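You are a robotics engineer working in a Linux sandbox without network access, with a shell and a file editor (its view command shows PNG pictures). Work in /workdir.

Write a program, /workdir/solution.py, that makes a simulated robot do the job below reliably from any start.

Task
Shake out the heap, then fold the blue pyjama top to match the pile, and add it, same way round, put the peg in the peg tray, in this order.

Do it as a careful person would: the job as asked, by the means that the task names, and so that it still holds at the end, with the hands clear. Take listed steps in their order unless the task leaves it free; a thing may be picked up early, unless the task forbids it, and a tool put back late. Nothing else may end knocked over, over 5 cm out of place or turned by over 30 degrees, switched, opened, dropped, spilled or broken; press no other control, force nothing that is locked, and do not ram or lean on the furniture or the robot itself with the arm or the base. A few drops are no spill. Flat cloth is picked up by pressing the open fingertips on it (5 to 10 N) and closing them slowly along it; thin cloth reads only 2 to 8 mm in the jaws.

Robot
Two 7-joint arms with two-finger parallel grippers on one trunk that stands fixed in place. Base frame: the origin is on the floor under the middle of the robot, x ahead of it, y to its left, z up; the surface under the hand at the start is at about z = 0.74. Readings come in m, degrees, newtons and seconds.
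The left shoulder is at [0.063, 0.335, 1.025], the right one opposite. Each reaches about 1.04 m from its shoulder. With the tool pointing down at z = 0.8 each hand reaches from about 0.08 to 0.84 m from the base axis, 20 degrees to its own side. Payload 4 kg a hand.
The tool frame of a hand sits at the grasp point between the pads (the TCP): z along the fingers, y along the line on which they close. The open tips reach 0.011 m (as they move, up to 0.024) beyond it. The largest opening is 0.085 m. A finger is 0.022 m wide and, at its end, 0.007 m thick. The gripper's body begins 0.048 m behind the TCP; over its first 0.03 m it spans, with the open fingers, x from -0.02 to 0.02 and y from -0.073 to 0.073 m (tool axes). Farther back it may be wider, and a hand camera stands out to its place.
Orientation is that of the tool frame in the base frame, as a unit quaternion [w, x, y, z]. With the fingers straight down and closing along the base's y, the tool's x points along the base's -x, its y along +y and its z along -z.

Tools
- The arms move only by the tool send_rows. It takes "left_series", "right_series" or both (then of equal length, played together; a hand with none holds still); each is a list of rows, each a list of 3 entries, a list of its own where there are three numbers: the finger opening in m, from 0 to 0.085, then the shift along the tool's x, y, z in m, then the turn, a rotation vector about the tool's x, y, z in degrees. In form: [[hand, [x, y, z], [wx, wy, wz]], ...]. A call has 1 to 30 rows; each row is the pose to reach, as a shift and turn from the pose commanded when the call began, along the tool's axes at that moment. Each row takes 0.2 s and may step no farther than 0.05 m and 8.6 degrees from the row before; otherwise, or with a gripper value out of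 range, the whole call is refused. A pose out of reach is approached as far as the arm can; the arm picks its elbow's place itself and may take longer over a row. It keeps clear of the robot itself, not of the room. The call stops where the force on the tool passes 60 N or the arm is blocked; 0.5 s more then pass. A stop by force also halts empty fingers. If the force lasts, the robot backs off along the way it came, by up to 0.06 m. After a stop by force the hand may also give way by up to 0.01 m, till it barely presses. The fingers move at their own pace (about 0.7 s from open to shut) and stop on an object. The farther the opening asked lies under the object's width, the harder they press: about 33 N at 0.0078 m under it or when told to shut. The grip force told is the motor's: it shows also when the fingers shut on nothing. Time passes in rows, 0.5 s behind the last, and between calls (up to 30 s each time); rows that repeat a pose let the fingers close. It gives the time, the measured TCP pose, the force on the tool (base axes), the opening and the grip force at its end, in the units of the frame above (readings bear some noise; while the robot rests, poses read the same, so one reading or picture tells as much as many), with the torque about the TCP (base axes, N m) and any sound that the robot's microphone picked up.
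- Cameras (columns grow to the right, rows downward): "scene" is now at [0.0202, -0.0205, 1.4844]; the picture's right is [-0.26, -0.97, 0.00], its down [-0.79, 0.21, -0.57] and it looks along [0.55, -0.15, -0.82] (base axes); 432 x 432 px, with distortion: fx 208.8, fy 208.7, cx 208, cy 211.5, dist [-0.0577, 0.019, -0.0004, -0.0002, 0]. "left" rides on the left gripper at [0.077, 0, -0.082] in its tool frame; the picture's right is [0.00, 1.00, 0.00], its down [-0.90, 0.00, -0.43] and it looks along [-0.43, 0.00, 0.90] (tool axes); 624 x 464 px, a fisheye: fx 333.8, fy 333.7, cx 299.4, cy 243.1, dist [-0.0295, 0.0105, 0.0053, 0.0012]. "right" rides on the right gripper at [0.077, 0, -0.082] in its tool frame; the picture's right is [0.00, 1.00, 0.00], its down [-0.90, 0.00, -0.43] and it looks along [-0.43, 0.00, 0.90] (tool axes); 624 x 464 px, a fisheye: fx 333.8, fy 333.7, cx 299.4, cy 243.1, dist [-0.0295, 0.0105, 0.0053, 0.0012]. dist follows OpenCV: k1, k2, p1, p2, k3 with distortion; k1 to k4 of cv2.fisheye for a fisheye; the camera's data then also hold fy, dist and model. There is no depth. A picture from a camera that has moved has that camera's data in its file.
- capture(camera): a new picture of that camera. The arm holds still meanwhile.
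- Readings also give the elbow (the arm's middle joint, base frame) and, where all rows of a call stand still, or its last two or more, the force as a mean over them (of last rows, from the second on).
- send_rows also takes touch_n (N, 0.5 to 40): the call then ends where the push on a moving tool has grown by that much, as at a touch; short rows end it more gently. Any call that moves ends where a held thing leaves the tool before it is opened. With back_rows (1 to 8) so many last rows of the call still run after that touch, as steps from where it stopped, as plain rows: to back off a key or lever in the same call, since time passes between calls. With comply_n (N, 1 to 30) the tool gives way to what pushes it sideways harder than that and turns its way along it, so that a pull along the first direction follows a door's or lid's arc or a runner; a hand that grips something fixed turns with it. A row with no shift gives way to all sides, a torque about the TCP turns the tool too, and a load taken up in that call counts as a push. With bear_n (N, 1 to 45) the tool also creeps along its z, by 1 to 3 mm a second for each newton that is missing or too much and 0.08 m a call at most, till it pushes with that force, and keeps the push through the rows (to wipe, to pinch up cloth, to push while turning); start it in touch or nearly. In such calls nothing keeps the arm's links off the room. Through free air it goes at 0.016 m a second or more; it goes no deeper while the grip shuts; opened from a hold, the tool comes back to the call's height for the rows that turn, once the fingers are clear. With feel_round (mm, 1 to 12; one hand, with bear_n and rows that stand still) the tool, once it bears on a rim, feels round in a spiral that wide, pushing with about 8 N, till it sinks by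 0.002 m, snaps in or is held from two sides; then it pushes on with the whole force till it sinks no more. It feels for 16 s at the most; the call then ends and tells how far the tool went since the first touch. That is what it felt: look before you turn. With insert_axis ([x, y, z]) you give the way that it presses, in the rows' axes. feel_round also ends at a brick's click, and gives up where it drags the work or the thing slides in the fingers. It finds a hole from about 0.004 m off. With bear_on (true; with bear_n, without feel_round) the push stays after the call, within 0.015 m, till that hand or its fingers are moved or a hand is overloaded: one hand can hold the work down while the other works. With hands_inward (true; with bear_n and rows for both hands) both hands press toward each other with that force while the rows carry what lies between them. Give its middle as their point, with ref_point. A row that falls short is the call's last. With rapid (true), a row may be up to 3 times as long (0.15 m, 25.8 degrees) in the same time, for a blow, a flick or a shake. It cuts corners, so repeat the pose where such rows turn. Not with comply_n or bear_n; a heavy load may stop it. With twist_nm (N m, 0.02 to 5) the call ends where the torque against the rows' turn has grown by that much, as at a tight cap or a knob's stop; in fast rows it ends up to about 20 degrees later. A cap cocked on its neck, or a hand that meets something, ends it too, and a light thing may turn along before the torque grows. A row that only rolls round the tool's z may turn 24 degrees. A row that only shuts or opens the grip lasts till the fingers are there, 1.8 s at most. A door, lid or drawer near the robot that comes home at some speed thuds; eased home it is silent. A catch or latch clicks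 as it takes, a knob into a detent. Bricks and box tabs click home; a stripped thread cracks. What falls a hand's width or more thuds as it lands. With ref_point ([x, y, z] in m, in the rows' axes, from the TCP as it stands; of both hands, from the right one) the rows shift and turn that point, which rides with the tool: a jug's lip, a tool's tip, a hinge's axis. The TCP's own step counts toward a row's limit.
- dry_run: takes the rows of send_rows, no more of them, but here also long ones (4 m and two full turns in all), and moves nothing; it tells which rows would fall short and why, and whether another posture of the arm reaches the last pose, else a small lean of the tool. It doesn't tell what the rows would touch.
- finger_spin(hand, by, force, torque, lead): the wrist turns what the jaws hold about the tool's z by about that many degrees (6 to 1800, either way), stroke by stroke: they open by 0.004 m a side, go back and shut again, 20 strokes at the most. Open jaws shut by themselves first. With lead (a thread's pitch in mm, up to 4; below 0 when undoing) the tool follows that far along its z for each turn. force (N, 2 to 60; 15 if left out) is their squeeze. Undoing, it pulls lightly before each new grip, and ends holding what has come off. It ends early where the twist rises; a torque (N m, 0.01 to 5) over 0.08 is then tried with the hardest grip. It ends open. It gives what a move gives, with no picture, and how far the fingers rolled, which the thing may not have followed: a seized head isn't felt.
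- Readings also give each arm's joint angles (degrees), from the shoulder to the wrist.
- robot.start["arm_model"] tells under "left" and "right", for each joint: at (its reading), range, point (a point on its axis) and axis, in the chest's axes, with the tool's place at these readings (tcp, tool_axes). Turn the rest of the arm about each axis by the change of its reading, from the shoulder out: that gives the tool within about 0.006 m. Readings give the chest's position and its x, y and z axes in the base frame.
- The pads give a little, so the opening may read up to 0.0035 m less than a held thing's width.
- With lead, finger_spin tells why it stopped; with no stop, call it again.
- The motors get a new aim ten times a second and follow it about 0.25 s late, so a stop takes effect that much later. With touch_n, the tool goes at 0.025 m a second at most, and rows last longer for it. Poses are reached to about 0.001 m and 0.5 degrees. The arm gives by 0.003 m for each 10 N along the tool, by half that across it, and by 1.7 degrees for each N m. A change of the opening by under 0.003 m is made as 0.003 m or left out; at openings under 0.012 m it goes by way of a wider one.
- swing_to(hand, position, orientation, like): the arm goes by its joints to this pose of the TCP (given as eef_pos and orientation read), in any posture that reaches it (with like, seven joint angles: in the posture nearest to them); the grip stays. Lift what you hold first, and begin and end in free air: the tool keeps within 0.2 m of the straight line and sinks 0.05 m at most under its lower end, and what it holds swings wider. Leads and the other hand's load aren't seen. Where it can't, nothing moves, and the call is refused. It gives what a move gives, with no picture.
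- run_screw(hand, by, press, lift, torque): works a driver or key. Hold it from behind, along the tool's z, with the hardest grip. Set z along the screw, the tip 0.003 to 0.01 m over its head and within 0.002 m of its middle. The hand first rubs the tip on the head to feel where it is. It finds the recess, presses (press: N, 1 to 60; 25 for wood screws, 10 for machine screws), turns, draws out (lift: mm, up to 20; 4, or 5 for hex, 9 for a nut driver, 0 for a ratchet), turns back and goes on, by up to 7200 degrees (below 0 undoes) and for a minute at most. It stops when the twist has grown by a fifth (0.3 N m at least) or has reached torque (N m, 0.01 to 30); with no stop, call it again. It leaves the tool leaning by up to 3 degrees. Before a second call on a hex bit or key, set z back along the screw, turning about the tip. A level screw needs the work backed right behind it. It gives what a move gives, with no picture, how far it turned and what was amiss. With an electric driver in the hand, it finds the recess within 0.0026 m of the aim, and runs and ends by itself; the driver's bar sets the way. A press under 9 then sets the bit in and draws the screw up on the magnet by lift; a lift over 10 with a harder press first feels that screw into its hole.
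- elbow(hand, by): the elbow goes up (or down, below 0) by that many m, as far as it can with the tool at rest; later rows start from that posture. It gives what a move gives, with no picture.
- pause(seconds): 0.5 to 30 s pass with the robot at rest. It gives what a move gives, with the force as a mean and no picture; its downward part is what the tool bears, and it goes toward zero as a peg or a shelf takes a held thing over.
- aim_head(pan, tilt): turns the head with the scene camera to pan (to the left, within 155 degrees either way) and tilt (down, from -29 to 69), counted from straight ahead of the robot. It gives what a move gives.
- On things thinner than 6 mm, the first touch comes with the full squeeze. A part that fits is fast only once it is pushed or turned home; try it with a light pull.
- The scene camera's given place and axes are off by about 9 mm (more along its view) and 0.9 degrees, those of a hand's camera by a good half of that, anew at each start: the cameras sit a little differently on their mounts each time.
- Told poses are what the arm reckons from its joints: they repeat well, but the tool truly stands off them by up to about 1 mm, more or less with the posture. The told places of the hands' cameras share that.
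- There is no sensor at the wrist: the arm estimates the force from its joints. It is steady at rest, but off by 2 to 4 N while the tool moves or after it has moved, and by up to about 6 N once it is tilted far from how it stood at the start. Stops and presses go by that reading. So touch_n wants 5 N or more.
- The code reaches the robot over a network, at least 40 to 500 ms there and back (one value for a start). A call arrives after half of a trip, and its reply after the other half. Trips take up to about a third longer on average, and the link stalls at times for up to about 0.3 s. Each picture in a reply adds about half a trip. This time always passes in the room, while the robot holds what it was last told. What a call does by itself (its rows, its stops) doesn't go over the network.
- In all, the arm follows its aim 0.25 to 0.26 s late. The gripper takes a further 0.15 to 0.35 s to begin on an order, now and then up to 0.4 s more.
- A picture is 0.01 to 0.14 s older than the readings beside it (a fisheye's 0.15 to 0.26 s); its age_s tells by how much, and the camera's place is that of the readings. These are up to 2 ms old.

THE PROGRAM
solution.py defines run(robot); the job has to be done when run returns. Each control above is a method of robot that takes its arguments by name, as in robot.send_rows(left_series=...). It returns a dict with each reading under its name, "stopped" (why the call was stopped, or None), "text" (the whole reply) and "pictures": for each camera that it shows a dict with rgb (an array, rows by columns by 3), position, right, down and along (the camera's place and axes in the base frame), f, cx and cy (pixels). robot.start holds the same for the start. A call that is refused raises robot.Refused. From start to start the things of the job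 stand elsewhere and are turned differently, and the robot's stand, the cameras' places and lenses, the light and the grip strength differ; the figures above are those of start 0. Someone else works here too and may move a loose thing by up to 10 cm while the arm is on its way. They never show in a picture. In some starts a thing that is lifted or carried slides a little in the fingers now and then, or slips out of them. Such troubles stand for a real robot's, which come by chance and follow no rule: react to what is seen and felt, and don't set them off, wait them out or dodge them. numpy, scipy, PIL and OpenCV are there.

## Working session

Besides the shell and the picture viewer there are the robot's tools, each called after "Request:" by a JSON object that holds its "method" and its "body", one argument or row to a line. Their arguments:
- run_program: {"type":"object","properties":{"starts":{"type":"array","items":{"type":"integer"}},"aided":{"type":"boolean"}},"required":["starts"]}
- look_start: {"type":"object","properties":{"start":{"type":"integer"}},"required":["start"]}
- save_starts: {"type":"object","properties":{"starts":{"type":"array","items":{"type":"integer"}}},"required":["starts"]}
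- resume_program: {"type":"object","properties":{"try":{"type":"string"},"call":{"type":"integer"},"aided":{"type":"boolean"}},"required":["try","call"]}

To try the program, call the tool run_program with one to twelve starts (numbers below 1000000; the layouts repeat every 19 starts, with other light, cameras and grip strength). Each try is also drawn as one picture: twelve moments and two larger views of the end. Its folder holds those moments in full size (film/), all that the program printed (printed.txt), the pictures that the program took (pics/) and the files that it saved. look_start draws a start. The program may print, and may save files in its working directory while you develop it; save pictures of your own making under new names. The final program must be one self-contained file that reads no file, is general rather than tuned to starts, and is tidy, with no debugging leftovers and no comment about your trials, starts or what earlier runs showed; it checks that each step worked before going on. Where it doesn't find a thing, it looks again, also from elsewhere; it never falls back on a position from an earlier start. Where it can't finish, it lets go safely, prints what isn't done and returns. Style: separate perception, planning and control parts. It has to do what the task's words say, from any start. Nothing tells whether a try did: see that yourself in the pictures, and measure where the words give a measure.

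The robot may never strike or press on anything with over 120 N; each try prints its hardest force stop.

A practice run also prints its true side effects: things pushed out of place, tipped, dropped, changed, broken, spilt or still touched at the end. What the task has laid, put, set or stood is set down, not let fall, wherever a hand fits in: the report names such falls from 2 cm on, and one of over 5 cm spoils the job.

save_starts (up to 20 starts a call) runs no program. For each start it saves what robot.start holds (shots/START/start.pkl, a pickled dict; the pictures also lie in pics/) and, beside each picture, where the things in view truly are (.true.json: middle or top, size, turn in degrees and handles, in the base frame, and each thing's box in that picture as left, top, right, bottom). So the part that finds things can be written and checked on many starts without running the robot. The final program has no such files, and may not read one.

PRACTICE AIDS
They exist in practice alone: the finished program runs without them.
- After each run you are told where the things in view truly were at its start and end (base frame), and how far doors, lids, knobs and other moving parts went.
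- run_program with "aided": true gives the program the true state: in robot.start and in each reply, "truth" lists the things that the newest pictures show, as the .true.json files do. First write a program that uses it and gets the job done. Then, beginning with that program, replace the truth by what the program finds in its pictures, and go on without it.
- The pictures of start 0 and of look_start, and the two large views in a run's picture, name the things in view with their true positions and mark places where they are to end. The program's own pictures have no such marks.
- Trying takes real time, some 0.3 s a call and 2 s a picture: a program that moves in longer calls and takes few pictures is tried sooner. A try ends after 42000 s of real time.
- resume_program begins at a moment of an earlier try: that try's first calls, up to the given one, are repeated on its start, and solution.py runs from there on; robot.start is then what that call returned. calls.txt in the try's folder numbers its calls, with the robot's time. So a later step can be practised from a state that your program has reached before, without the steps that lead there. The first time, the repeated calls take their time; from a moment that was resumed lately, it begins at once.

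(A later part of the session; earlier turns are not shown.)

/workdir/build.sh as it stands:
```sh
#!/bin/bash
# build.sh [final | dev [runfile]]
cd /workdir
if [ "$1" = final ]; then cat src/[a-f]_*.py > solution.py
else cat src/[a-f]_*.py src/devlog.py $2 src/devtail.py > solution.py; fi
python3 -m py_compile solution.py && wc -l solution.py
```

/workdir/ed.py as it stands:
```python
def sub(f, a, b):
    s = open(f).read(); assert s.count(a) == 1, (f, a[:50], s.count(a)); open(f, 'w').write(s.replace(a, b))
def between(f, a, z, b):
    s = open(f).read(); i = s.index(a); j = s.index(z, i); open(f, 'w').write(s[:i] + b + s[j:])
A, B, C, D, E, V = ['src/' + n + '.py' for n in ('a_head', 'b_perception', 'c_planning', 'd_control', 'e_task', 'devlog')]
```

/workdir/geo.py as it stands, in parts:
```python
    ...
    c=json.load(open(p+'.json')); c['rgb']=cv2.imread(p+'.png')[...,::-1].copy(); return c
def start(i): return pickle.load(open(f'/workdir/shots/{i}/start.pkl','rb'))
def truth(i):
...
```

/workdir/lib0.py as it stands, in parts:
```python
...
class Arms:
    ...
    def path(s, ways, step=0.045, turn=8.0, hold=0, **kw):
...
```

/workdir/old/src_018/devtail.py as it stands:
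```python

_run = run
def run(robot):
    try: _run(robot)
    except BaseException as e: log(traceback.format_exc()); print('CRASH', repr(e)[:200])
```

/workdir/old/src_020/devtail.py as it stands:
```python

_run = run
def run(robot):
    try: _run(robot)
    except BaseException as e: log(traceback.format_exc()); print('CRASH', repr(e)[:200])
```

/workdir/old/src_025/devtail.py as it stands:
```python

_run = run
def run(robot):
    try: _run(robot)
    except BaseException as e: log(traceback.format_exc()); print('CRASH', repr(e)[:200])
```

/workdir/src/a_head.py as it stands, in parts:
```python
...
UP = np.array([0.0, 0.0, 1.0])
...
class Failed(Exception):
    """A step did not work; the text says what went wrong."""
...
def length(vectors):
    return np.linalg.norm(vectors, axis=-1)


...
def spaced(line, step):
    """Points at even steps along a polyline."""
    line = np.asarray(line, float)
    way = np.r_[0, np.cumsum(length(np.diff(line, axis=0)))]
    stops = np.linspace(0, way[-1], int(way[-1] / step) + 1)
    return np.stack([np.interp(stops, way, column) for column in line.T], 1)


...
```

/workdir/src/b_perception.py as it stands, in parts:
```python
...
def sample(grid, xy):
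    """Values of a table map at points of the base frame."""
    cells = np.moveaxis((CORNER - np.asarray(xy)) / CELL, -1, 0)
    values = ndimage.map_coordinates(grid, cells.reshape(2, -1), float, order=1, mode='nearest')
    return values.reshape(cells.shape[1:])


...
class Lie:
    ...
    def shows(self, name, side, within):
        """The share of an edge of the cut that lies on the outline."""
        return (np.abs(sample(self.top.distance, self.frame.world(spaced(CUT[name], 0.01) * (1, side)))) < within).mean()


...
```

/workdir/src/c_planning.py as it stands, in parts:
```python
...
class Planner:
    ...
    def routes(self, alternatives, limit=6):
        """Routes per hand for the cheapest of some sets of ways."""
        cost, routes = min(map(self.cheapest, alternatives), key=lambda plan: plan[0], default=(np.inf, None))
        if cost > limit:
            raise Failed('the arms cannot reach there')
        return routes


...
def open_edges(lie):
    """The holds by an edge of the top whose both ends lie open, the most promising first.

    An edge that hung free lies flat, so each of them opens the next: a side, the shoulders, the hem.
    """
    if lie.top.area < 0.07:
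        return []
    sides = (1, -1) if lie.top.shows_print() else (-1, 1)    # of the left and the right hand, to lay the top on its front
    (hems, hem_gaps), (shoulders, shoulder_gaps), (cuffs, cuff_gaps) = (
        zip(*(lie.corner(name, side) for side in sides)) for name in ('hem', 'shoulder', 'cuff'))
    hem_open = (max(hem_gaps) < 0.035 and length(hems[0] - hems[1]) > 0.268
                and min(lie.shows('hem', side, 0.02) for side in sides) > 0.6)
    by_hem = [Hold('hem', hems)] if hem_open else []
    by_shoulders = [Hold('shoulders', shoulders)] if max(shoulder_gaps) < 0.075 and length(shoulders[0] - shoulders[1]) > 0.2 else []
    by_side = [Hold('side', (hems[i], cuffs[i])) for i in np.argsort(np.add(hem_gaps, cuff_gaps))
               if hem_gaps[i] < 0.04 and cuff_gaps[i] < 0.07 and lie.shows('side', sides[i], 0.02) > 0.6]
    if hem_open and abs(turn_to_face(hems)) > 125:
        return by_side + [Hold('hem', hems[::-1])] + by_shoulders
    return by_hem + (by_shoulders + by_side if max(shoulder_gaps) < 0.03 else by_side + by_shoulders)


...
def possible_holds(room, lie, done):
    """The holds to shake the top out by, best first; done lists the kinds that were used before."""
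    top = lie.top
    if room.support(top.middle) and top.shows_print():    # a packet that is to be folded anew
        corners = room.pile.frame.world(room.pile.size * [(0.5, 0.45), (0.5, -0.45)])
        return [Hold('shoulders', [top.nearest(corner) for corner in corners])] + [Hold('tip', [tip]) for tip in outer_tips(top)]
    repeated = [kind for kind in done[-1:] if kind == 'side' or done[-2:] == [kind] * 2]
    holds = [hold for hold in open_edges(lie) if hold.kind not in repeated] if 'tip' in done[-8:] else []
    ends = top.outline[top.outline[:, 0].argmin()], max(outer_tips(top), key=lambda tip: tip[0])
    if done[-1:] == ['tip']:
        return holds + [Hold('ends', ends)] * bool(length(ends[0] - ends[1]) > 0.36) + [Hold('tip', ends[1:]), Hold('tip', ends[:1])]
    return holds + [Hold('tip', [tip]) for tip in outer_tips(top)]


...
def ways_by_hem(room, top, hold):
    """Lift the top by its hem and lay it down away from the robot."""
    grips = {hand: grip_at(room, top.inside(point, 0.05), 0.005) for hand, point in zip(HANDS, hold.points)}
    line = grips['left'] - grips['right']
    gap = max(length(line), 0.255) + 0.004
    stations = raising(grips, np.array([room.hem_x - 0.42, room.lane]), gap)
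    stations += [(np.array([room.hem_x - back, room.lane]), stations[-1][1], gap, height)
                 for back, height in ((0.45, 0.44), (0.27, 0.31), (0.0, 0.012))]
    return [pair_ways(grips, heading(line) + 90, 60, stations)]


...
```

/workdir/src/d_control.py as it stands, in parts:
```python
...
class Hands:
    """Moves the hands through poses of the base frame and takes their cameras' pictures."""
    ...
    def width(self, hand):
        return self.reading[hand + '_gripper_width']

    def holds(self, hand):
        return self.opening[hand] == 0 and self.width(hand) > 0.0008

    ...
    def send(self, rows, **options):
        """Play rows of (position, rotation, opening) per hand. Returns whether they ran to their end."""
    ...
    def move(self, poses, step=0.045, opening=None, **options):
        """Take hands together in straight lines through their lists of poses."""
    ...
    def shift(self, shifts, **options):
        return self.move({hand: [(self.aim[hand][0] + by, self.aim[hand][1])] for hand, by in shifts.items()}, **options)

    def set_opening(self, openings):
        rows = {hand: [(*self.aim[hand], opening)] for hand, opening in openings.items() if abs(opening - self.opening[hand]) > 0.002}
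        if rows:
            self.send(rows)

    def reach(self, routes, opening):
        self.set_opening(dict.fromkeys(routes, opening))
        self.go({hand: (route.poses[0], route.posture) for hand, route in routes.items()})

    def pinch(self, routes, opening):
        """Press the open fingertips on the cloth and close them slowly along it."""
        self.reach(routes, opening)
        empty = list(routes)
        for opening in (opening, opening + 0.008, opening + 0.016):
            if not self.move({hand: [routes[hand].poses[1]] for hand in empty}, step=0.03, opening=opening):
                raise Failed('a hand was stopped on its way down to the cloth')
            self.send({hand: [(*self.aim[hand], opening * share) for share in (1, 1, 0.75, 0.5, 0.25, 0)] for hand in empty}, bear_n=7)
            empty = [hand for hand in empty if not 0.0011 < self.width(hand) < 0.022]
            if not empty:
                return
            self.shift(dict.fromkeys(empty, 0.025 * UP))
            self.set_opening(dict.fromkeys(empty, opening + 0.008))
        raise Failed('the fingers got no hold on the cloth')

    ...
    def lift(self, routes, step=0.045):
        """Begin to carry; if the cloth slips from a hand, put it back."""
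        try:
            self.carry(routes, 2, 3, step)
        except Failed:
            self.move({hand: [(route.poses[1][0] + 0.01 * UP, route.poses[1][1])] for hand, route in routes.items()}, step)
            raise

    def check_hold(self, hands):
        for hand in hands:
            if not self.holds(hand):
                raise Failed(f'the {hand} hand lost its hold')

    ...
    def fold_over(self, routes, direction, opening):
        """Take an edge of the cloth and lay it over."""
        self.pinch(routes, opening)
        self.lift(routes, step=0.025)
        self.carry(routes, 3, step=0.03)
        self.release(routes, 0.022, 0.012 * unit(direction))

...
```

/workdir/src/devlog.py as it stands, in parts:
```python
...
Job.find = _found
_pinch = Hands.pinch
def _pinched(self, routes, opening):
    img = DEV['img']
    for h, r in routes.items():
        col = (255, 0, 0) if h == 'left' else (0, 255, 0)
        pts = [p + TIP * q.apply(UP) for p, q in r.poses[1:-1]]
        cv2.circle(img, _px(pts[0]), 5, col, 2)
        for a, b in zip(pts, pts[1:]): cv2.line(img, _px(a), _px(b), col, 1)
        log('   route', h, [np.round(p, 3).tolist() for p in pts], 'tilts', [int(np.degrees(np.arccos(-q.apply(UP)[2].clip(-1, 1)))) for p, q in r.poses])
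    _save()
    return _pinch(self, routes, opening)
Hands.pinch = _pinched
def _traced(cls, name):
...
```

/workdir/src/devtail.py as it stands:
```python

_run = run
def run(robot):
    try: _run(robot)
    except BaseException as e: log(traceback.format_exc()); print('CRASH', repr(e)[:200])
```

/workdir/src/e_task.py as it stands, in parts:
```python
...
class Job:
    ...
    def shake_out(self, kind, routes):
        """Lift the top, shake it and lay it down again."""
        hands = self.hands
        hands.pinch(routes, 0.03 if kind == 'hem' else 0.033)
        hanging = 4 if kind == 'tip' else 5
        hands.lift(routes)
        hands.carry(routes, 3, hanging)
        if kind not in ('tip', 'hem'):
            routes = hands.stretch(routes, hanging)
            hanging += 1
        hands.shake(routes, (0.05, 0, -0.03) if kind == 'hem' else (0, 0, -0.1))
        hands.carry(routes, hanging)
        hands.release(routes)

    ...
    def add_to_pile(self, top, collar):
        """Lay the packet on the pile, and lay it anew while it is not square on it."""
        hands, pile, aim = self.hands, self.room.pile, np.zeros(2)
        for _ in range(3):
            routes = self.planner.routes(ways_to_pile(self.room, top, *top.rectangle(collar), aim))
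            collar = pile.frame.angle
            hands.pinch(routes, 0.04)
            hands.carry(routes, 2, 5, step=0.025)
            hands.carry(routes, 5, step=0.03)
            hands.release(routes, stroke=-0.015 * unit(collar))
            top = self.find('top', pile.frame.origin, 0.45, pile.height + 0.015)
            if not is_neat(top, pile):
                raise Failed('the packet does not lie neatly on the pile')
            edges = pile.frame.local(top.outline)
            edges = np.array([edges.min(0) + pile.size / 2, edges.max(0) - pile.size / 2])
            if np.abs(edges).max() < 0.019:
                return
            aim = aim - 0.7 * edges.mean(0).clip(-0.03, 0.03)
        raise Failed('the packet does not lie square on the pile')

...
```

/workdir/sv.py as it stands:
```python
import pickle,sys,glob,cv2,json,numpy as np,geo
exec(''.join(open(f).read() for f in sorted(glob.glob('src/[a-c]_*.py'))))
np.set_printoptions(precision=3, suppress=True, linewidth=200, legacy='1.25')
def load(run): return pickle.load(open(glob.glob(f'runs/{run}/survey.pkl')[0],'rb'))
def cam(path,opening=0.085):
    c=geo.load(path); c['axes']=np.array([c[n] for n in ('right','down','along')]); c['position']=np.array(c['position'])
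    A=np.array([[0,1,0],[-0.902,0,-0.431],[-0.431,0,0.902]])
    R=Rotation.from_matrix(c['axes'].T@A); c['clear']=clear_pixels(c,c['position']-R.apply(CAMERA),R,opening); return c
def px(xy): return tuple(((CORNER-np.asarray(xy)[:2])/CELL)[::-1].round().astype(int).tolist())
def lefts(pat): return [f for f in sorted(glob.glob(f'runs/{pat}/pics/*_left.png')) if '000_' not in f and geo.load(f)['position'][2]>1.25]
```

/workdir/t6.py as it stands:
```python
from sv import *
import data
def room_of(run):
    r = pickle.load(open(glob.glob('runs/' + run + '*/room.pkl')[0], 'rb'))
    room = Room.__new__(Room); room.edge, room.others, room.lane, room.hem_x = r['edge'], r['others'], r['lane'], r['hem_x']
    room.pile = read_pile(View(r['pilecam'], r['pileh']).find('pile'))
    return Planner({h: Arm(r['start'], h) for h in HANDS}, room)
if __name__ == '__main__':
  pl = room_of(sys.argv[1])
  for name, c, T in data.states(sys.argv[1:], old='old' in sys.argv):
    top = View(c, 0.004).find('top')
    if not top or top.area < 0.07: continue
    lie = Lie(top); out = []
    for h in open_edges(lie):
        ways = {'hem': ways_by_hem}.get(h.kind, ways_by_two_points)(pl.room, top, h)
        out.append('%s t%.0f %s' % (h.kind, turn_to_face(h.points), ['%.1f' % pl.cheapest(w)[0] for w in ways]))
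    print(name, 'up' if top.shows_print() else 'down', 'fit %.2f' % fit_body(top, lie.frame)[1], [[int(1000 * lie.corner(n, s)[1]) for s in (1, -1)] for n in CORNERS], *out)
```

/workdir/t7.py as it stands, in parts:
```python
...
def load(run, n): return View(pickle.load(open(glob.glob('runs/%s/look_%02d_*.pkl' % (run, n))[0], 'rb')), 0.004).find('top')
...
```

```bash
cd /workdir && cat > /tmp/p.py <<'EOF'
import sys; sys.path.insert(0,'/workdir')
from ed import *
between(D, "    def pinch(self, routes, opening):", "    def check_hold(", '''    def pinch(self, poses, opening):
        """Press the open fingertips on the cloth and close them slowly along it."""
        self.set_opening(dict.fromkeys(poses, opening))
        if not self.move({hand: [pose] for hand, pose in poses.items()}, step=0.03):
            raise Failed('a hand was stopped on its way down to the cloth')
        self.send({hand: [(*self.aim[hand], opening * share) for share in (1, 1, 0.75, 0.5, 0.25, 0)] for hand in poses}, bear_n=7)

    def pick_up(self, routes, opening, step=0.045):
        """Pinch the cloth and begin to carry it. Where a hand has no hold, the cloth is put back and pinched anew."""
        self.reach(routes, opening)
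        for wider in (0, 0.007, 0.014):
            self.pinch({hand: route.poses[1] for hand, route in routes.items() if not self.holds(hand)}, opening + wider)
            if all(map(self.holds, routes)):
                with suppress(Failed):
                    return self.carry(routes, 2, 3, step)
                self.move({hand: [(route.poses[1][0] + 0.01 * UP, route.poses[1][1])] for hand, route in routes.items()}, step)
            if all(map(self.holds, routes)):
                break
            self.shift({hand: 0.025 * UP for hand in routes if not self.holds(hand)})
        raise Failed('the cloth could not be picked up')

    def carry(self, routes, first, last=-1, step=0.045):
        """Follow a part of the routes with a load."""
        arrived = self.move({hand: route.poses[first:last] for hand, route in routes.items()}, step)
        self.check_hold(routes)
        if not arrived:
            raise Failed('the hands were stopped with their load')

''')
sub(D, "self.width(hand) > 0.0008", "0.001 < self.width(hand) < 0.028")
sub(D, """        self.pinch(routes, opening)
        self.lift(routes, step=0.025)
""", """        self.pick_up(routes, opening, step=0.025)
""")
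sub(E, """        hands.pinch(routes, 0.03 if kind == 'hem' else 0.033)
        hanging = 4 if kind == 'tip' else 5
        hands.lift(routes)
""", """        hands.pick_up(routes, 0.03 if kind == 'hem' else 0.033)
        hanging = 4 if kind == 'tip' else 5
""")
sub(E, """            hands.pinch(routes, 0.04)
            hands.carry(routes, 2, 5, step=0.025)
""", """            hands.pick_up(routes, 0.04, step=0.025)
            hands.carry(routes, 3, 5, step=0.025)
""")
sub(C, """    hem_open = (max(hem_gaps) < 0.035 and length(hems[0] - hems[1]) > 0.268
                and min(lie.shows('hem', side, 0.02) for side in sides) > 0.6)
""", """    hem_open = (max(hem_gaps) < 0.052 and length(hems[0] - hems[1]) > 0.245
                and np.abs(sample(lie.top.distance, spaced(hems, 0.01))).max() < 0.025)
""")
sub(C, "gap = max(length(line), 0.255) + 0.004", "gap = np.clip(0.255, length(line), length(line) + 0.026) + 0.004    # draws the wrinkles out of the hem")
sub(C, "if 'tip' in done[-8:]", "if 'tip' in done[-11:]")
sub(V, """_pinch = Hands.pinch
def _pinched(self, routes, opening):""", """_pinch = Hands.pick_up
def _pinched(self, routes, opening, **kw):""")
sub(V, """    return _pinch(self, routes, opening)
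Hands.pinch = _pinched""", """    return _pinch(self, routes, opening, **kw)
Hands.pick_up = _pinched""")
EOF
python3 /tmp/p.py; python3 t10.py 019 025 026 | grep -E "hem w|---" | sed -e 's/shows.*true/true/' | cut -c1-150
```

```text
--- runs/019_start1
7 area 0.075 hem w 0.132 gaps [0.084 0.251] true 0.226 err [0.055 0.128] fit 0.00 print 0 -> shoulders | now ['shoulders']
8 area 0.114 hem w 0.293 gaps [0.013 0.005] true 0.286 err [0.006 0.001] fit 0.00 print 1 -> side | now ['side', 'side']
9 area 0.135 hem w 0.286 gaps [0.013 0.028] true 0.278 err [0.012 0.003] fit 1.00 print 0 -> shoulders | now ['hem', 'shoulders']
10 area 0.139 hem w 0.300 gaps [0.002 0.011] true 0.306 err [0.001 0.005] fit 1.00 print 0 -> hem | now ['hem', 'shoulders']
11 area 0.134 hem w 0.291 gaps [0.01  0.024] true 0.302 err [0.005 0.006] fit 0.94 print 0 -> fold | now ['hem', 'shoulders']
--- runs/019_start4
7 area 0.099 hem w 0.167 gaps [0.205 0.043] true 0.255 err [0.154 0.015] fit 0.00 print 1 -> shoulders | now ['shoulders']
8 area 0.117 hem w 0.277 gaps [0.031 0.007] true 0.254 err [0.018 0.005] fit 0.00 print 0 -> side | now ['hem', 'side']
13 area 0.078 hem w 0.304 gaps [0.005 0.003] true 0.132 err [0.175 0.028] fit 0.00 print 0 -> hem | now ['hem']
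--- runs/019_start5
7 area 0.091 hem w 0.241 gaps [0.003 0.2  ] true 0.281 err [0.007 0.168] fit 0.00 print 0 -> side | now ['side', 'shoulders']
8 area 0.129 hem w 0.267 gaps [0.026 0.064] true 0.275 err [0.015 0.007] fit 0.00 print 0 -> shoulders | now ['shoulders', 'side']
9 area 0.128 hem w 0.256 gaps [0.049 0.01 ] true 0.209 err [0.043 0.005] fit 0.27 print 0 -> side | now ['hem', 'shoulders']
10 area 0.117 hem w 0.303 gaps [0.006 0.009] true 0.311 err [0.001 0.009] fit 0.00 print 0 -> hem | now ['hem', 'side']
11 area 0.116 hem w 0.308 gaps [0.003 0.004] true 0.322 err [0.006 0.007] fit 0.00 print 0 -> side | now ['hem', 'side']
12 area 0.118 hem w 0.300 gaps [0.02  0.003] true 0.295 err [0.002 0.007] fit 0.00 print 0 -> hem | now ['hem', 'side']
13 area 0.117 hem w 0.297 gaps [0.017 0.002] true 0.292 err [0.003 0.006] fit 0.00 print 0 -> hem | now ['hem', 'side']
--- runs/025_start24
7 area 0.099 hem w 0.310 gaps [0.002 0.003] true 0.328 err [0.01  0.008] fit 0.00 print 0 -> hem | now ['hem', 'side']
8 area 0.092 hem w 0.305 gaps [0.006 0.005] true 0.312 err [0.007 0.007] fit 0.00 print 0 -> hem | now ['hem', 'side']
9 area 0.135 hem w 0.296 gaps [0.016 0.018] true 0.298 err [0.004 0.002] fit 1.00 print 1 -> shoulders | now ['side', 'side']
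10 area 0.135 hem w 0.294 gaps [0.015 0.001] true 0.281 err [0.006 0.009] fit 1.00 print 1 -> side | now ['side', 'side']
11 area 0.140 hem w 0.305 gaps [0.003 0.011] true 0.307 err [0.004 0.002] fit 1.00 print 1 -> hem | now ['hem', 'shoulders']
12 area 0.125 hem w 0.306 gaps [0.007 0.006] true 0.308 err [0.03  0.036] fit 0.00 print 0 -> hem | now ['hem', 'side']
13 area 0.134 hem w 0.283 gaps [0.034 0.036] true 0.294 err [0.027 0.036] fit 0.00 print 0 -> shoulders | now ['hem', 'shoulders']
14 area 0.142 hem w 0.309 gaps [0.004 0.001] true 0.305 err [0.002 0.005] fit 1.00 print 0 -> fold | now ['hem', 'shoulders']
--- runs/025_start30
7 area 0.097 hem w 0.311 gaps [0.01  0.001] true 0.327 err [0.011 0.007] fit 0.00 print 0 -> hem | now ['hem', 'side']
10 area 0.100 hem w 0.221 gaps [0.011 0.207] true 0.295 err [0.016 0.181] fit 0.00 print 1 -> shoulders | now ['shoulders', 'side']
11 area 0.119 hem w 0.300 gaps [0.009 0.005] true 0.285 err [0.007 0.011] fit 0.00 print 0 -> hem | now ['hem', 'side']
12 area 0.139 hem w 0.300 gaps [0.013 0.001] true 0.282 err [0.009 0.011] fit 1.00 print 0 -> fold | now ['hem', 'shoulders']
13 area 0.141 hem w 0.298 gaps [0.014 0.001] true 0.284 err [0.008 0.007] fit 1.00 print 0 -> fold | now ['hem', 'shoulders']
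--- runs/025_start34
7 area 0.107 hem w 0.212 gaps [0.007 0.199] true 0.251 err [0.01  0.148] fit 0.00 print 0 -> shoulders | now ['shoulders', 'side']
8 area 0.119 hem w 0.294 gaps [0.016 0.001] true 0.293 err [0.005 0.004] fit 0.00 print 1 -> side | now ['side', 'side']
9 area 0.136 hem w 0.278 gaps [0.035 0.025] true 0.281 err [0.004 0.006] fit 0.95 print 1 -> shoulders | now ['hem', 'shoulders']
10 area 0.117 hem w 0.294 gaps [0.019 0.008] true 0.290 err [0.003 0.006] fit 0.00 print 0 -> hem | now ['hem', 'side']
11 area 0.132 hem w 0.286 gaps [0.027 0.041] true 0.286 err [0.009 0.02 ] fit 0.94 print 0 -> fold | now ['hem', 'shoulders']
--- runs/025_start42
9 area 0.094 hem w 0.299 gaps [0.011 0.011] true 0.307 err [0.009 0.003] fit 0.00 print 0 -> hem | now ['hem', 'side']
10 area 0.133 hem w 0.297 gaps [0.004 0.034] true 0.304 err [0.006 0.008] fit 0.77 print 1 -> side | now ['side', 'side']
11 area 0.118 hem w 0.228 gaps [0.103 0.042] true 0.229 err [0.054 0.027] fit 0.00 print 0 -> shoulders | now ['shoulders']
12 area 0.139 hem w 0.301 gaps [0.015 0.008] true 0.303 err [0.005 0.005] fit 0.95 print 0 -> fold | now ['hem', 'shoulders']
13 area 0.140 hem w 0.298 gaps [0.012 0.004] true 0.298 err [0.002 0.003] fit 0.95 print 0 -> fold | now ['hem', 'shoulders']
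--- runs/026_start1
1 area 0.137 hem w 0.308 gaps [0.003 0.003] true 0.306 err [0.004 0.006] fit 1.00 print 0 -> fold | now ['hem', 'shoulders']
8 area 0.084 hem w 0.160 gaps [0.15  0.087] true 0.169 err [0.008 0.045] fit 0.00 print 0 -> tip | now ['shoulders']
12 area 0.088 hem w 0.089 gaps [0.069 0.194] true 0.068 err [0.025 0.069] fit 0.00 print 1 -> shoulders | now ['shoulders']
13 area 0.119 hem w 0.272 gaps [0.035 0.004] true 0.251 err [0.022 0.002] fit 0.00 print 0 -> side | now ['hem', 'side']
14 area 0.132 hem w 0.305 gaps [0.001 0.012] true 0.302 err [0.007 0.005] fit 0.95 print 1 -> hem | now ['hem', 'shoulders']
15 area 0.135 hem w 0.281 gaps [0.009 0.039] true 0.276 err [0.006 0.004] fit 0.62 print 1 -> shoulders | now ['hem', 'shoulders']
16 area 0.114 hem w 0.249 gaps [0.032 0.044] true 0.284 err [0.05  0.007] fit 0.00 print 0 -> side | now ['hem', 'side']
17 area 0.113 hem w 0.190 gaps [0.074 0.108] true 0.141 err [0.041 0.081] fit 0.00 print 1 -> shoulders | now ['shoulders']
18 area 0.115 hem w 0.273 gaps [0.048 0.008] true 0.263 err [0.012 0.004] fit 0.00 print 0 -> side | now ['hem', 'side']
19 area 0.122 hem w 0.254 gaps [0.055 0.052] true 0.222 err [0.037 0.01 ] fit 0.00 print 1 -> tip | now ['shoulders']
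```

```bash
cd /workdir && ./build.sh dev && rm -rf old/src_027 && cp -r src old/src_027 && python3 -c "
import ast,sys
src=open('solution.py').read()
import builtins,symtable
t=symtable.symtable(src,'s','exec')
glob={s.get_name() for s in t.get_symbols() if s.is_assigned() or s.is_imported()}
def walk(t):
    for s in t.get_symbols():
        if s.is_global() and s.get_name() not in glob and not hasattr(builtins,s.get_name()): print('undefined',s.get_name(),t.get_name())
    for c in t.get_children(): walk(c)
walk(t)"
```

```text
1326 solution.py
```

Request:
{"method": "run_program", "body": {
  "starts": [38,40,41,44,45,46,47,48,50,51],
  "aided": true
}}

```text
start 38: the program ran to its end; ended at 630 s after 191 calls; force stops 0; side effects: none; picture: runs/027_start38/film.png
truly, at the start (base frame, m): blue pyjama top middle [0.447, 0.101, 0.772], its own corners (two of the hem, then the upper outer ends) [[0.526, 0.105, 0.741], [0.454, 0.097, 0.741], [0.398, 0.199, 0.741], [0.502, 0.024, 0.741]], the middle of its top edge [0.363, 0.123, 0.745], 20% lying open; peg middle [0.334, -0.508, 0.748], turned -99.0 degrees; peg tray top [0.687, -0.389, 0.744], turned -86.0 degrees; folded yellow pyjama top middle [0.373, -0.324, 0.779], turned -88.0 degrees; folded green pyjama top middle [0.371, -0.32, 0.758], turned -91.0 degrees; linen board middle [0.37, -0.321, 0.744], turned -89.0 degrees; peg tray middle [0.687, -0.389, 0.755], turned -86.0 degrees
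truly, at the end (base frame, m): blue pyjama top middle [0.363, -0.326, 0.807], its own corners (two of the hem, then the upper outer ends) [[0.448, -0.291, 0.791], [0.433, -0.375, 0.794], [0.364, -0.381, 0.814], [0.384, -0.318, 0.808]], the middle of its top edge [0.474, -0.323, 0.791], 26% lying open; peg middle [0.686, -0.39, 0.752], turned -173.0 degrees; peg tray top [0.687, -0.389, 0.744], turned -86.0 degrees; folded yellow pyjama top middle [0.373, -0.324, 0.779], turned -88.0 degrees; folded green pyjama top middle [0.371, -0.32, 0.758], turned -91.0 degrees; washing tub middle [0.602, 0.438, 0.782], turned 171.0 degrees; linen board middle [0.37, -0.321, 0.744], turned -89.0 degrees
  return _methods._mean(a, axis=axis, dtype=dtype,
  ret = ret.dtype.type(ret / rcount)

start 40: the program ran to its end; ended at 983 s after 250 calls; force stops 0; side effects: none; picture: runs/027_start40/film.png
truly, at the start (base frame, m): blue pyjama top middle [0.453, 0.119, 0.772], its own corners (two of the hem, then the upper outer ends) [[0.374, 0.115, 0.741], [0.446, 0.123, 0.741], [0.502, 0.021, 0.741], [0.398, 0.196, 0.741]], the middle of its top edge [0.537, 0.096, 0.745], 20% lying open; peg middle [0.378, -0.52, 0.748], turned -37.0 degrees; peg tray top [0.71, -0.443, 0.744], turned -62.0 degrees; folded yellow pyjama top middle [0.415, -0.207, 0.779], turned -82.0 degrees; folded green pyjama top middle [0.415, -0.199, 0.758], turned -85.0 degrees; linen board middle [0.412, -0.205, 0.744], turned -83.0 degrees; peg tray middle [0.71, -0.443, 0.755], turned -62.0 degrees
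truly, at the end (base frame, m): blue pyjama top middle [0.343, 0.119, 0.747], its own corners (two of the hem, then the upper outer ends) [[0.5, 0.183, 0.753], [0.413, -0.076, 0.751], [0.45, -0.032, 0.741], [0.268, 0.362, 0.746]], the middle of its top edge [0.405, 0.208, 0.742], 50% lying open; peg middle [0.378, -0.52, 0.748], turned -37.0 degrees; peg tray top [0.71, -0.443, 0.744], turned -62.0 degrees; washing tub middle [0.59, 0.437, 0.782], turned 158.0 degrees; folded yellow pyjama top middle [0.415, -0.207, 0.779], turned -82.0 degrees
Not done: shaking out the top, folding it and adding it to the pile; putting the peg in its tray (the top never lay flat).

start 41: the program ran to its end; ended at 617 s after 188 calls; force stops 0; side effects: none; picture: runs/027_start41/film.png
truly, at the start (base frame, m): blue pyjama top middle [0.453, 0.069, 0.772], its own corners (two of the hem, then the upper outer ends) [[0.374, 0.065, 0.741], [0.446, 0.073, 0.741], [0.502, -0.029, 0.741], [0.398, 0.146, 0.741]], the middle of its top edge [0.537, 0.046, 0.745], 20% lying open; peg middle [0.284, -0.543, 0.748], turned 120.0 degrees; peg tray top [0.695, -0.58, 0.744], turned -85.0 degrees; peg tray middle [0.695, -0.58, 0.755], turned -85.0 degrees; folded yellow pyjama top middle [0.417, -0.245, 0.779], turned -79.0 degrees; folded green pyjama top middle [0.417, -0.235, 0.758], turned -82.0 degrees; linen board middle [0.414, -0.242, 0.744], turned -81.0 degrees
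truly, at the end (base frame, m): blue pyjama top middle [0.401, -0.242, 0.807], its own corners (two of the hem, then the upper outer ends) [[0.477, -0.205, 0.794], [0.498, -0.272, 0.791], [0.443, -0.199, 0.814], [0.397, -0.249, 0.806]], the middle of its top edge [0.518, -0.226, 0.791], 26% lying open; peg middle [0.691, -0.582, 0.752], turned -177.0 degrees; peg tray top [0.695, -0.58, 0.744], turned -85.0 degrees; washing tub middle [0.574, 0.433, 0.782], turned 177.0 degrees; folded yellow pyjama top middle [0.417, -0.245, 0.779], turned -79.0 degrees; folded green pyjama top middle [0.417, -0.235, 0.758], turned -82.0 degrees

start 44: the program ran to its end; ended at 1709 s after 467 calls; force stops 0; side effects: none; picture: runs/027_start44/film.png
truly, at the start (base frame, m): blue pyjama top middle [0.503, 0.019, 0.772], its own corners (two of the hem, then the upper outer ends) [[0.424, 0.015, 0.741], [0.496, 0.023, 0.741], [0.552, -0.079, 0.741], [0.448, 0.096, 0.741]], the middle of its top edge [0.587, -0.003, 0.745], 20% lying open; peg middle [0.35, -0.56, 0.748], turned 142.0 degrees; peg tray top [0.572, -0.573, 0.744], turned -97.0 degrees; peg tray middle [0.572, -0.573, 0.755], turned -97.0 degrees; folded yellow pyjama top middle [0.455, -0.29, 0.779], turned -104.0 degrees; folded green pyjama top middle [0.454, -0.288, 0.758], turned -107.0 degrees; linen board middle [0.453, -0.287, 0.744], turned -105.0 degrees
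truly, at the end (base frame, m): blue pyjama top middle [0.434, -0.28, 0.807], its own corners (two of the hem, then the upper outer ends) [[0.543, -0.268, 0.793], [0.492, -0.348, 0.798], [0.501, -0.293, 0.815], [0.458, -0.238, 0.805]], the middle of its top edge [0.535, -0.318, 0.791], 26% lying open; peg middle [0.35, -0.56, 0.748], turned 142.0 degrees; peg tray top [0.572, -0.573, 0.744], turned -97.0 degrees; folded yellow pyjama top middle [0.456, -0.291, 0.779], turned -104.0 degrees; folded green pyjama top middle [0.454, -0.288, 0.758], turned -107.0 degrees; peg tray middle [0.572, -0.573, 0.755], turned -97.0 degrees; linen board middle [0.454, -0.287, 0.744], turned -105.0 degrees
Not done: shaking out the top, folding it and adding it to the pile; putting the peg in its tray (the packet does not lie neatly on the pile).

start 45: the program ran to its end; ended at 620 s after 194 calls; force stops 0; side effects: none; picture: runs/027_start45/film.png
truly, at the start (base frame, m): blue pyjama top middle [0.453, 0.119, 0.772], its own corners (two of the hem, then the upper outer ends) [[0.374, 0.115, 0.741], [0.446, 0.123, 0.741], [0.502, 0.021, 0.741], [0.398, 0.196, 0.741]], the middle of its top edge [0.537, 0.096, 0.745], 20% lying open; peg middle [0.478, -0.537, 0.748], turned 135.0 degrees; peg tray top [0.688, -0.54, 0.744], turned -92.0 degrees; peg tray middle [0.688, -0.54, 0.755], turned -92.0 degrees; folded yellow pyjama top middle [0.424, -0.273, 0.779], turned -95.0 degrees; folded green pyjama top middle [0.423, -0.274, 0.758], turned -98.0 degrees; linen board middle [0.422, -0.27, 0.744], turned -97.0 degrees
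truly, at the end (base frame, m): blue pyjama top middle [0.425, -0.278, 0.804], its own corners (two of the hem, then the upper outer ends) [[0.496, -0.26, 0.791], [0.485, -0.359, 0.8], [0.454, -0.272, 0.806], [0.48, -0.31, 0.793]], the middle of its top edge [0.55, -0.287, 0.787], 29% lying open; peg middle [0.687, -0.542, 0.752], turned 178.0 degrees; peg tray top [0.688, -0.54, 0.744], turned -92.0 degrees; folded yellow pyjama top middle [0.424, -0.273, 0.779], turned -95.0 degrees; washing tub middle [0.598, 0.434, 0.782], turned 179.0 degrees; folded green pyjama top middle [0.423, -0.274, 0.758], turned -98.0 degrees; linen board middle [0.422, -0.27, 0.744], turned -97.0 degrees

start 46: the program ran to its end; ended at 606 s after 174 calls; force stops 0; side effects: none; picture: runs/027_start46/film.png
truly, at the start (base frame, m): blue pyjama top middle [0.503, 0.119, 0.772], its own corners (two of the hem, then the upper outer ends) [[0.424, 0.115, 0.741], [0.496, 0.123, 0.741], [0.552, 0.021, 0.741], [0.448, 0.196, 0.741]], the middle of its top edge [0.587, 0.097, 0.745], 20% lying open; peg middle [0.361, -0.447, 0.748], turned -38.0 degrees; peg tray top [0.658, -0.487, 0.744], turned -74.0 degrees; folded yellow pyjama top middle [0.486, -0.246, 0.779], turned -87.0 degrees; folded green pyjama top middle [0.486, -0.241, 0.758], turned -90.0 degrees; linen board middle [0.483, -0.243, 0.744], turned -88.0 degrees; peg tray middle [0.658, -0.487, 0.755], turned -74.0 degrees
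truly, at the end (base frame, m): blue pyjama top middle [0.484, -0.249, 0.806], its own corners (two of the hem, then the upper outer ends) [[0.543, -0.222, 0.798], [0.566, -0.28, 0.791], [0.505, -0.321, 0.804], [0.493, -0.224, 0.811]], the middle of its top edge [0.604, -0.245, 0.787], 28% lying open; peg middle [0.659, -0.489, 0.752], turned 14.0 degrees; peg tray top [0.658, -0.487, 0.744], turned -74.0 degrees; folded yellow pyjama top middle [0.486, -0.246, 0.779], turned -87.0 degrees; folded green pyjama top middle [0.486, -0.241, 0.758], turned -90.0 degrees

start 47: the program ran to its end; ended at 771 s after 235 calls; force stops 0; side effects: none; picture: runs/027_start47/film.png
truly, at the start (base frame, m): blue pyjama top middle [0.447, 0.051, 0.772], its own corners (two of the hem, then the upper outer ends) [[0.526, 0.055, 0.741], [0.454, 0.047, 0.741], [0.398, 0.149, 0.741], [0.502, -0.026, 0.741]], the middle of its top edge [0.363, 0.073, 0.745], 20% lying open; peg middle [0.485, -0.609, 0.748], turned -39.0 degrees; peg tray top [0.691, -0.581, 0.744], turned -88.0 degrees; folded yellow pyjama top middle [0.373, -0.249, 0.779], turned -101.0 degrees; folded green pyjama top middle [0.371, -0.25, 0.758], turned -103.0 degrees; linen board middle [0.371, -0.246, 0.744], turned -102.0 degrees
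truly, at the end (base frame, m): blue pyjama top middle [0.503, 0.155, 0.754], its own corners (two of the hem, then the upper outer ends) [[0.573, 0.139, 0.768], [0.581, 0.123, 0.741], [0.707, 0.156, 0.749], [0.255, 0.157, 0.745]], the middle of its top edge [0.49, 0.212, 0.761], 37% lying open; peg middle [0.485, -0.609, 0.748], turned -39.0 degrees; peg tray top [0.691, -0.581, 0.744], turned -88.0 degrees; folded yellow pyjama top middle [0.373, -0.249, 0.779], turned -101.0 degrees; washing tub middle [0.634, 0.397, 0.782], turned 176.0 degrees; folded green pyjama top middle [0.371, -0.25, 0.758], turned -103.0 degrees
Not done: shaking out the top, folding it and adding it to the pile; putting the peg in its tray (the top never lay flat).

start 48: the program ran to its end; ended at 620 s after 196 calls; force stops 0; side effects: none; picture: runs/027_start48/film.png
truly, at the start (base frame, m): blue pyjama top middle [0.497, 0.101, 0.772], its own corners (two of the hem, then the upper outer ends) [[0.576, 0.105, 0.741], [0.504, 0.097, 0.741], [0.448, 0.199, 0.741], [0.552, 0.024, 0.741]], the middle of its top edge [0.413, 0.123, 0.745], 20% lying open; peg middle [0.601, -0.478, 0.748], turned -51.0 degrees; peg tray top [0.763, -0.462, 0.744], turned -55.0 degrees; folded yellow pyjama top middle [0.481, -0.233, 0.779], turned -65.0 degrees; folded green pyjama top middle [0.478, -0.233, 0.758], turned -68.0 degrees; linen board middle [0.477, -0.232, 0.744], turned -66.0 degrees
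truly, at the end (base frame, m): blue pyjama top middle [0.481, -0.232, 0.805], its own corners (two of the hem, then the upper outer ends) [[0.525, -0.154, 0.798], [0.568, -0.233, 0.793], [0.492, -0.229, 0.809], [0.456, -0.217, 0.803]], the middle of its top edge [0.591, -0.188, 0.785], 27% lying open; peg middle [0.765, -0.462, 0.752], turned 35.0 degrees; peg tray top [0.763, -0.462, 0.744], turned -55.0 degrees; folded yellow pyjama top middle [0.481, -0.233, 0.779], turned -65.0 degrees; washing tub middle [0.644, 0.467, 0.782], turned -170.0 degrees

start 50: the program ran to its end; ended at 1078 s after 315 calls; force stops 0; side effects: none; picture: runs/027_start50/film.png
truly, at the start (base frame, m): blue pyjama top middle [0.447, 0.101, 0.772], its own corners (two of the hem, then the upper outer ends) [[0.526, 0.105, 0.741], [0.454, 0.097, 0.741], [0.398, 0.199, 0.741], [0.502, 0.024, 0.741]], the middle of its top edge [0.363, 0.123, 0.745], 20% lying open; peg middle [0.341, -0.502, 0.748], turned 105.0 degrees; peg tray top [0.702, -0.414, 0.744], turned -64.0 degrees; folded yellow pyjama top middle [0.393, -0.208, 0.779], turned -79.0 degrees; folded green pyjama top middle [0.392, -0.199, 0.758], turned -81.0 degrees; linen board middle [0.389, -0.206, 0.744], turned -80.0 degrees
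truly, at the end (base frame, m): blue pyjama top middle [0.427, 0.18, 0.746], its own corners (two of the hem, then the upper outer ends) [[0.649, 0.302, 0.749], [0.641, 0.15, 0.753], [0.336, 0.157, 0.758], [0.356, 0.327, 0.741]], the middle of its top edge [0.236, 0.137, 0.742], 70% lying open; peg middle [0.341, -0.502, 0.748], turned 105.0 degrees; peg tray top [0.702, -0.414, 0.744], turned -64.0 degrees; washing tub middle [0.598, 0.445, 0.782], turned -180.0 degrees; folded yellow pyjama top middle [0.393, -0.208, 0.779], turned -79.0 degrees
Not done: shaking out the top, folding it and adding it to the pile; putting the peg in its tray (a hand was stopped on its way down to the cloth).

start 51: the program ran to its end; ended at 698 s after 210 calls; force stops 0; side effects: none; picture: runs/027_start51/film.png
truly, at the start (base frame, m): blue pyjama top middle [0.447, 0.101, 0.772], its own corners (two of the hem, then the upper outer ends) [[0.526, 0.105, 0.741], [0.454, 0.097, 0.741], [0.398, 0.199, 0.741], [0.502, 0.024, 0.741]], the middle of its top edge [0.363, 0.123, 0.745], 20% lying open; peg middle [0.339, -0.537, 0.748], turned -126.0 degrees; peg tray top [0.544, -0.518, 0.744], turned -105.0 degrees; folded yellow pyjama top middle [0.419, -0.278, 0.779], turned -74.0 degrees; peg tray middle [0.544, -0.518, 0.755], turned -105.0 degrees; folded green pyjama top middle [0.417, -0.269, 0.758], turned -77.0 degrees; linen board middle [0.415, -0.275, 0.744], turned -75.0 degrees
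truly, at the end (base frame, m): blue pyjama top middle [0.42, -0.277, 0.807], its own corners (two of the hem, then the upper outer ends) [[0.466, -0.209, 0.801], [0.499, -0.277, 0.804], [0.445, -0.294, 0.805], [0.415, -0.253, 0.814]], the middle of its top edge [0.527, -0.241, 0.788], 24% lying open; peg middle [0.538, -0.517, 0.752], turned 165.0 degrees; peg tray top [0.544, -0.518, 0.744], turned -105.0 degrees; folded yellow pyjama top middle [0.419, -0.278, 0.779], turned -74.0 degrees; peg tray middle [0.544, -0.518, 0.755], turned -105.0 degrees; folded green pyjama top middle [0.417, -0.269, 0.758], turned -77.0 degrees; washing tub middle [0.641, 0.453, 0.782], turned -172.0 degrees; linen board middle [0.415, -0.275, 0.744], turned -75.0 degrees
```

```bash
cd /workdir; python3 t9.py 027
```

```text
027_start38:15 [0.218 0.188] turn 1 fill 0.89 bulge [0.007 0.001] neck depth 0.055 w 0.012 dark 0.049 edges [ 6 -4  0 -4] True
027_start41:14 [0.225 0.185] turn -4 fill 0.89 bulge [0.004 0.004] neck depth 0.061 w 0.002 dark 0.046 edges [-3 -2 -2  0] True
027_start44:22 [0.23  0.216] turn -0 fill 0.89 bulge [0.006 0.005] neck depth 0.059 w 0.004 dark 0.043 edges [ -2 -14  -2  12] False
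027_start44:35 [0.218 0.194] turn 1 fill 0.88 bulge [0.005 0.006] neck depth 0.051 w -0.004 dark 0.046 edges [ 12  -1 -20  -9] False
027_start45:15 [0.232 0.2  ] turn 0 fill 0.89 bulge [0.006 0.002] neck depth 0.059 w 0.010 dark 0.055 edges [ 10 -16  17  -2] True
027_start46:14 [0.225 0.198] turn 2 fill 0.89 bulge [0.007 0.001] neck depth 0.049 w -0.004 dark 0.048 edges [10 -8  9 -1] True
027_start48:15 [0.223 0.201] turn -2 fill 0.85 bulge [0.005 0.012] neck depth 0.045 w -0.010 dark 0.043 edges [14 -4 11 10] True
027_start50:15 [0.229 0.204] turn -6 fill 0.88 bulge [0.002 0.009] neck depth 0.061 w 0.008 dark 0.043 edges [ 10 -20  17   0] True
027_start50:16 [0.231 0.229] turn -4 fill 0.84 bulge [0.006 0.014] neck depth 0.069 w 0.006 dark 0.041 edges [ -5 -13   2  29] False
027_start51:16 [0.216 0.171] turn -1 fill 0.90 bulge [0.005 0.006] neck depth 0.045 w 0.002 dark 0.061 edges [16  7  6 -8] True
```

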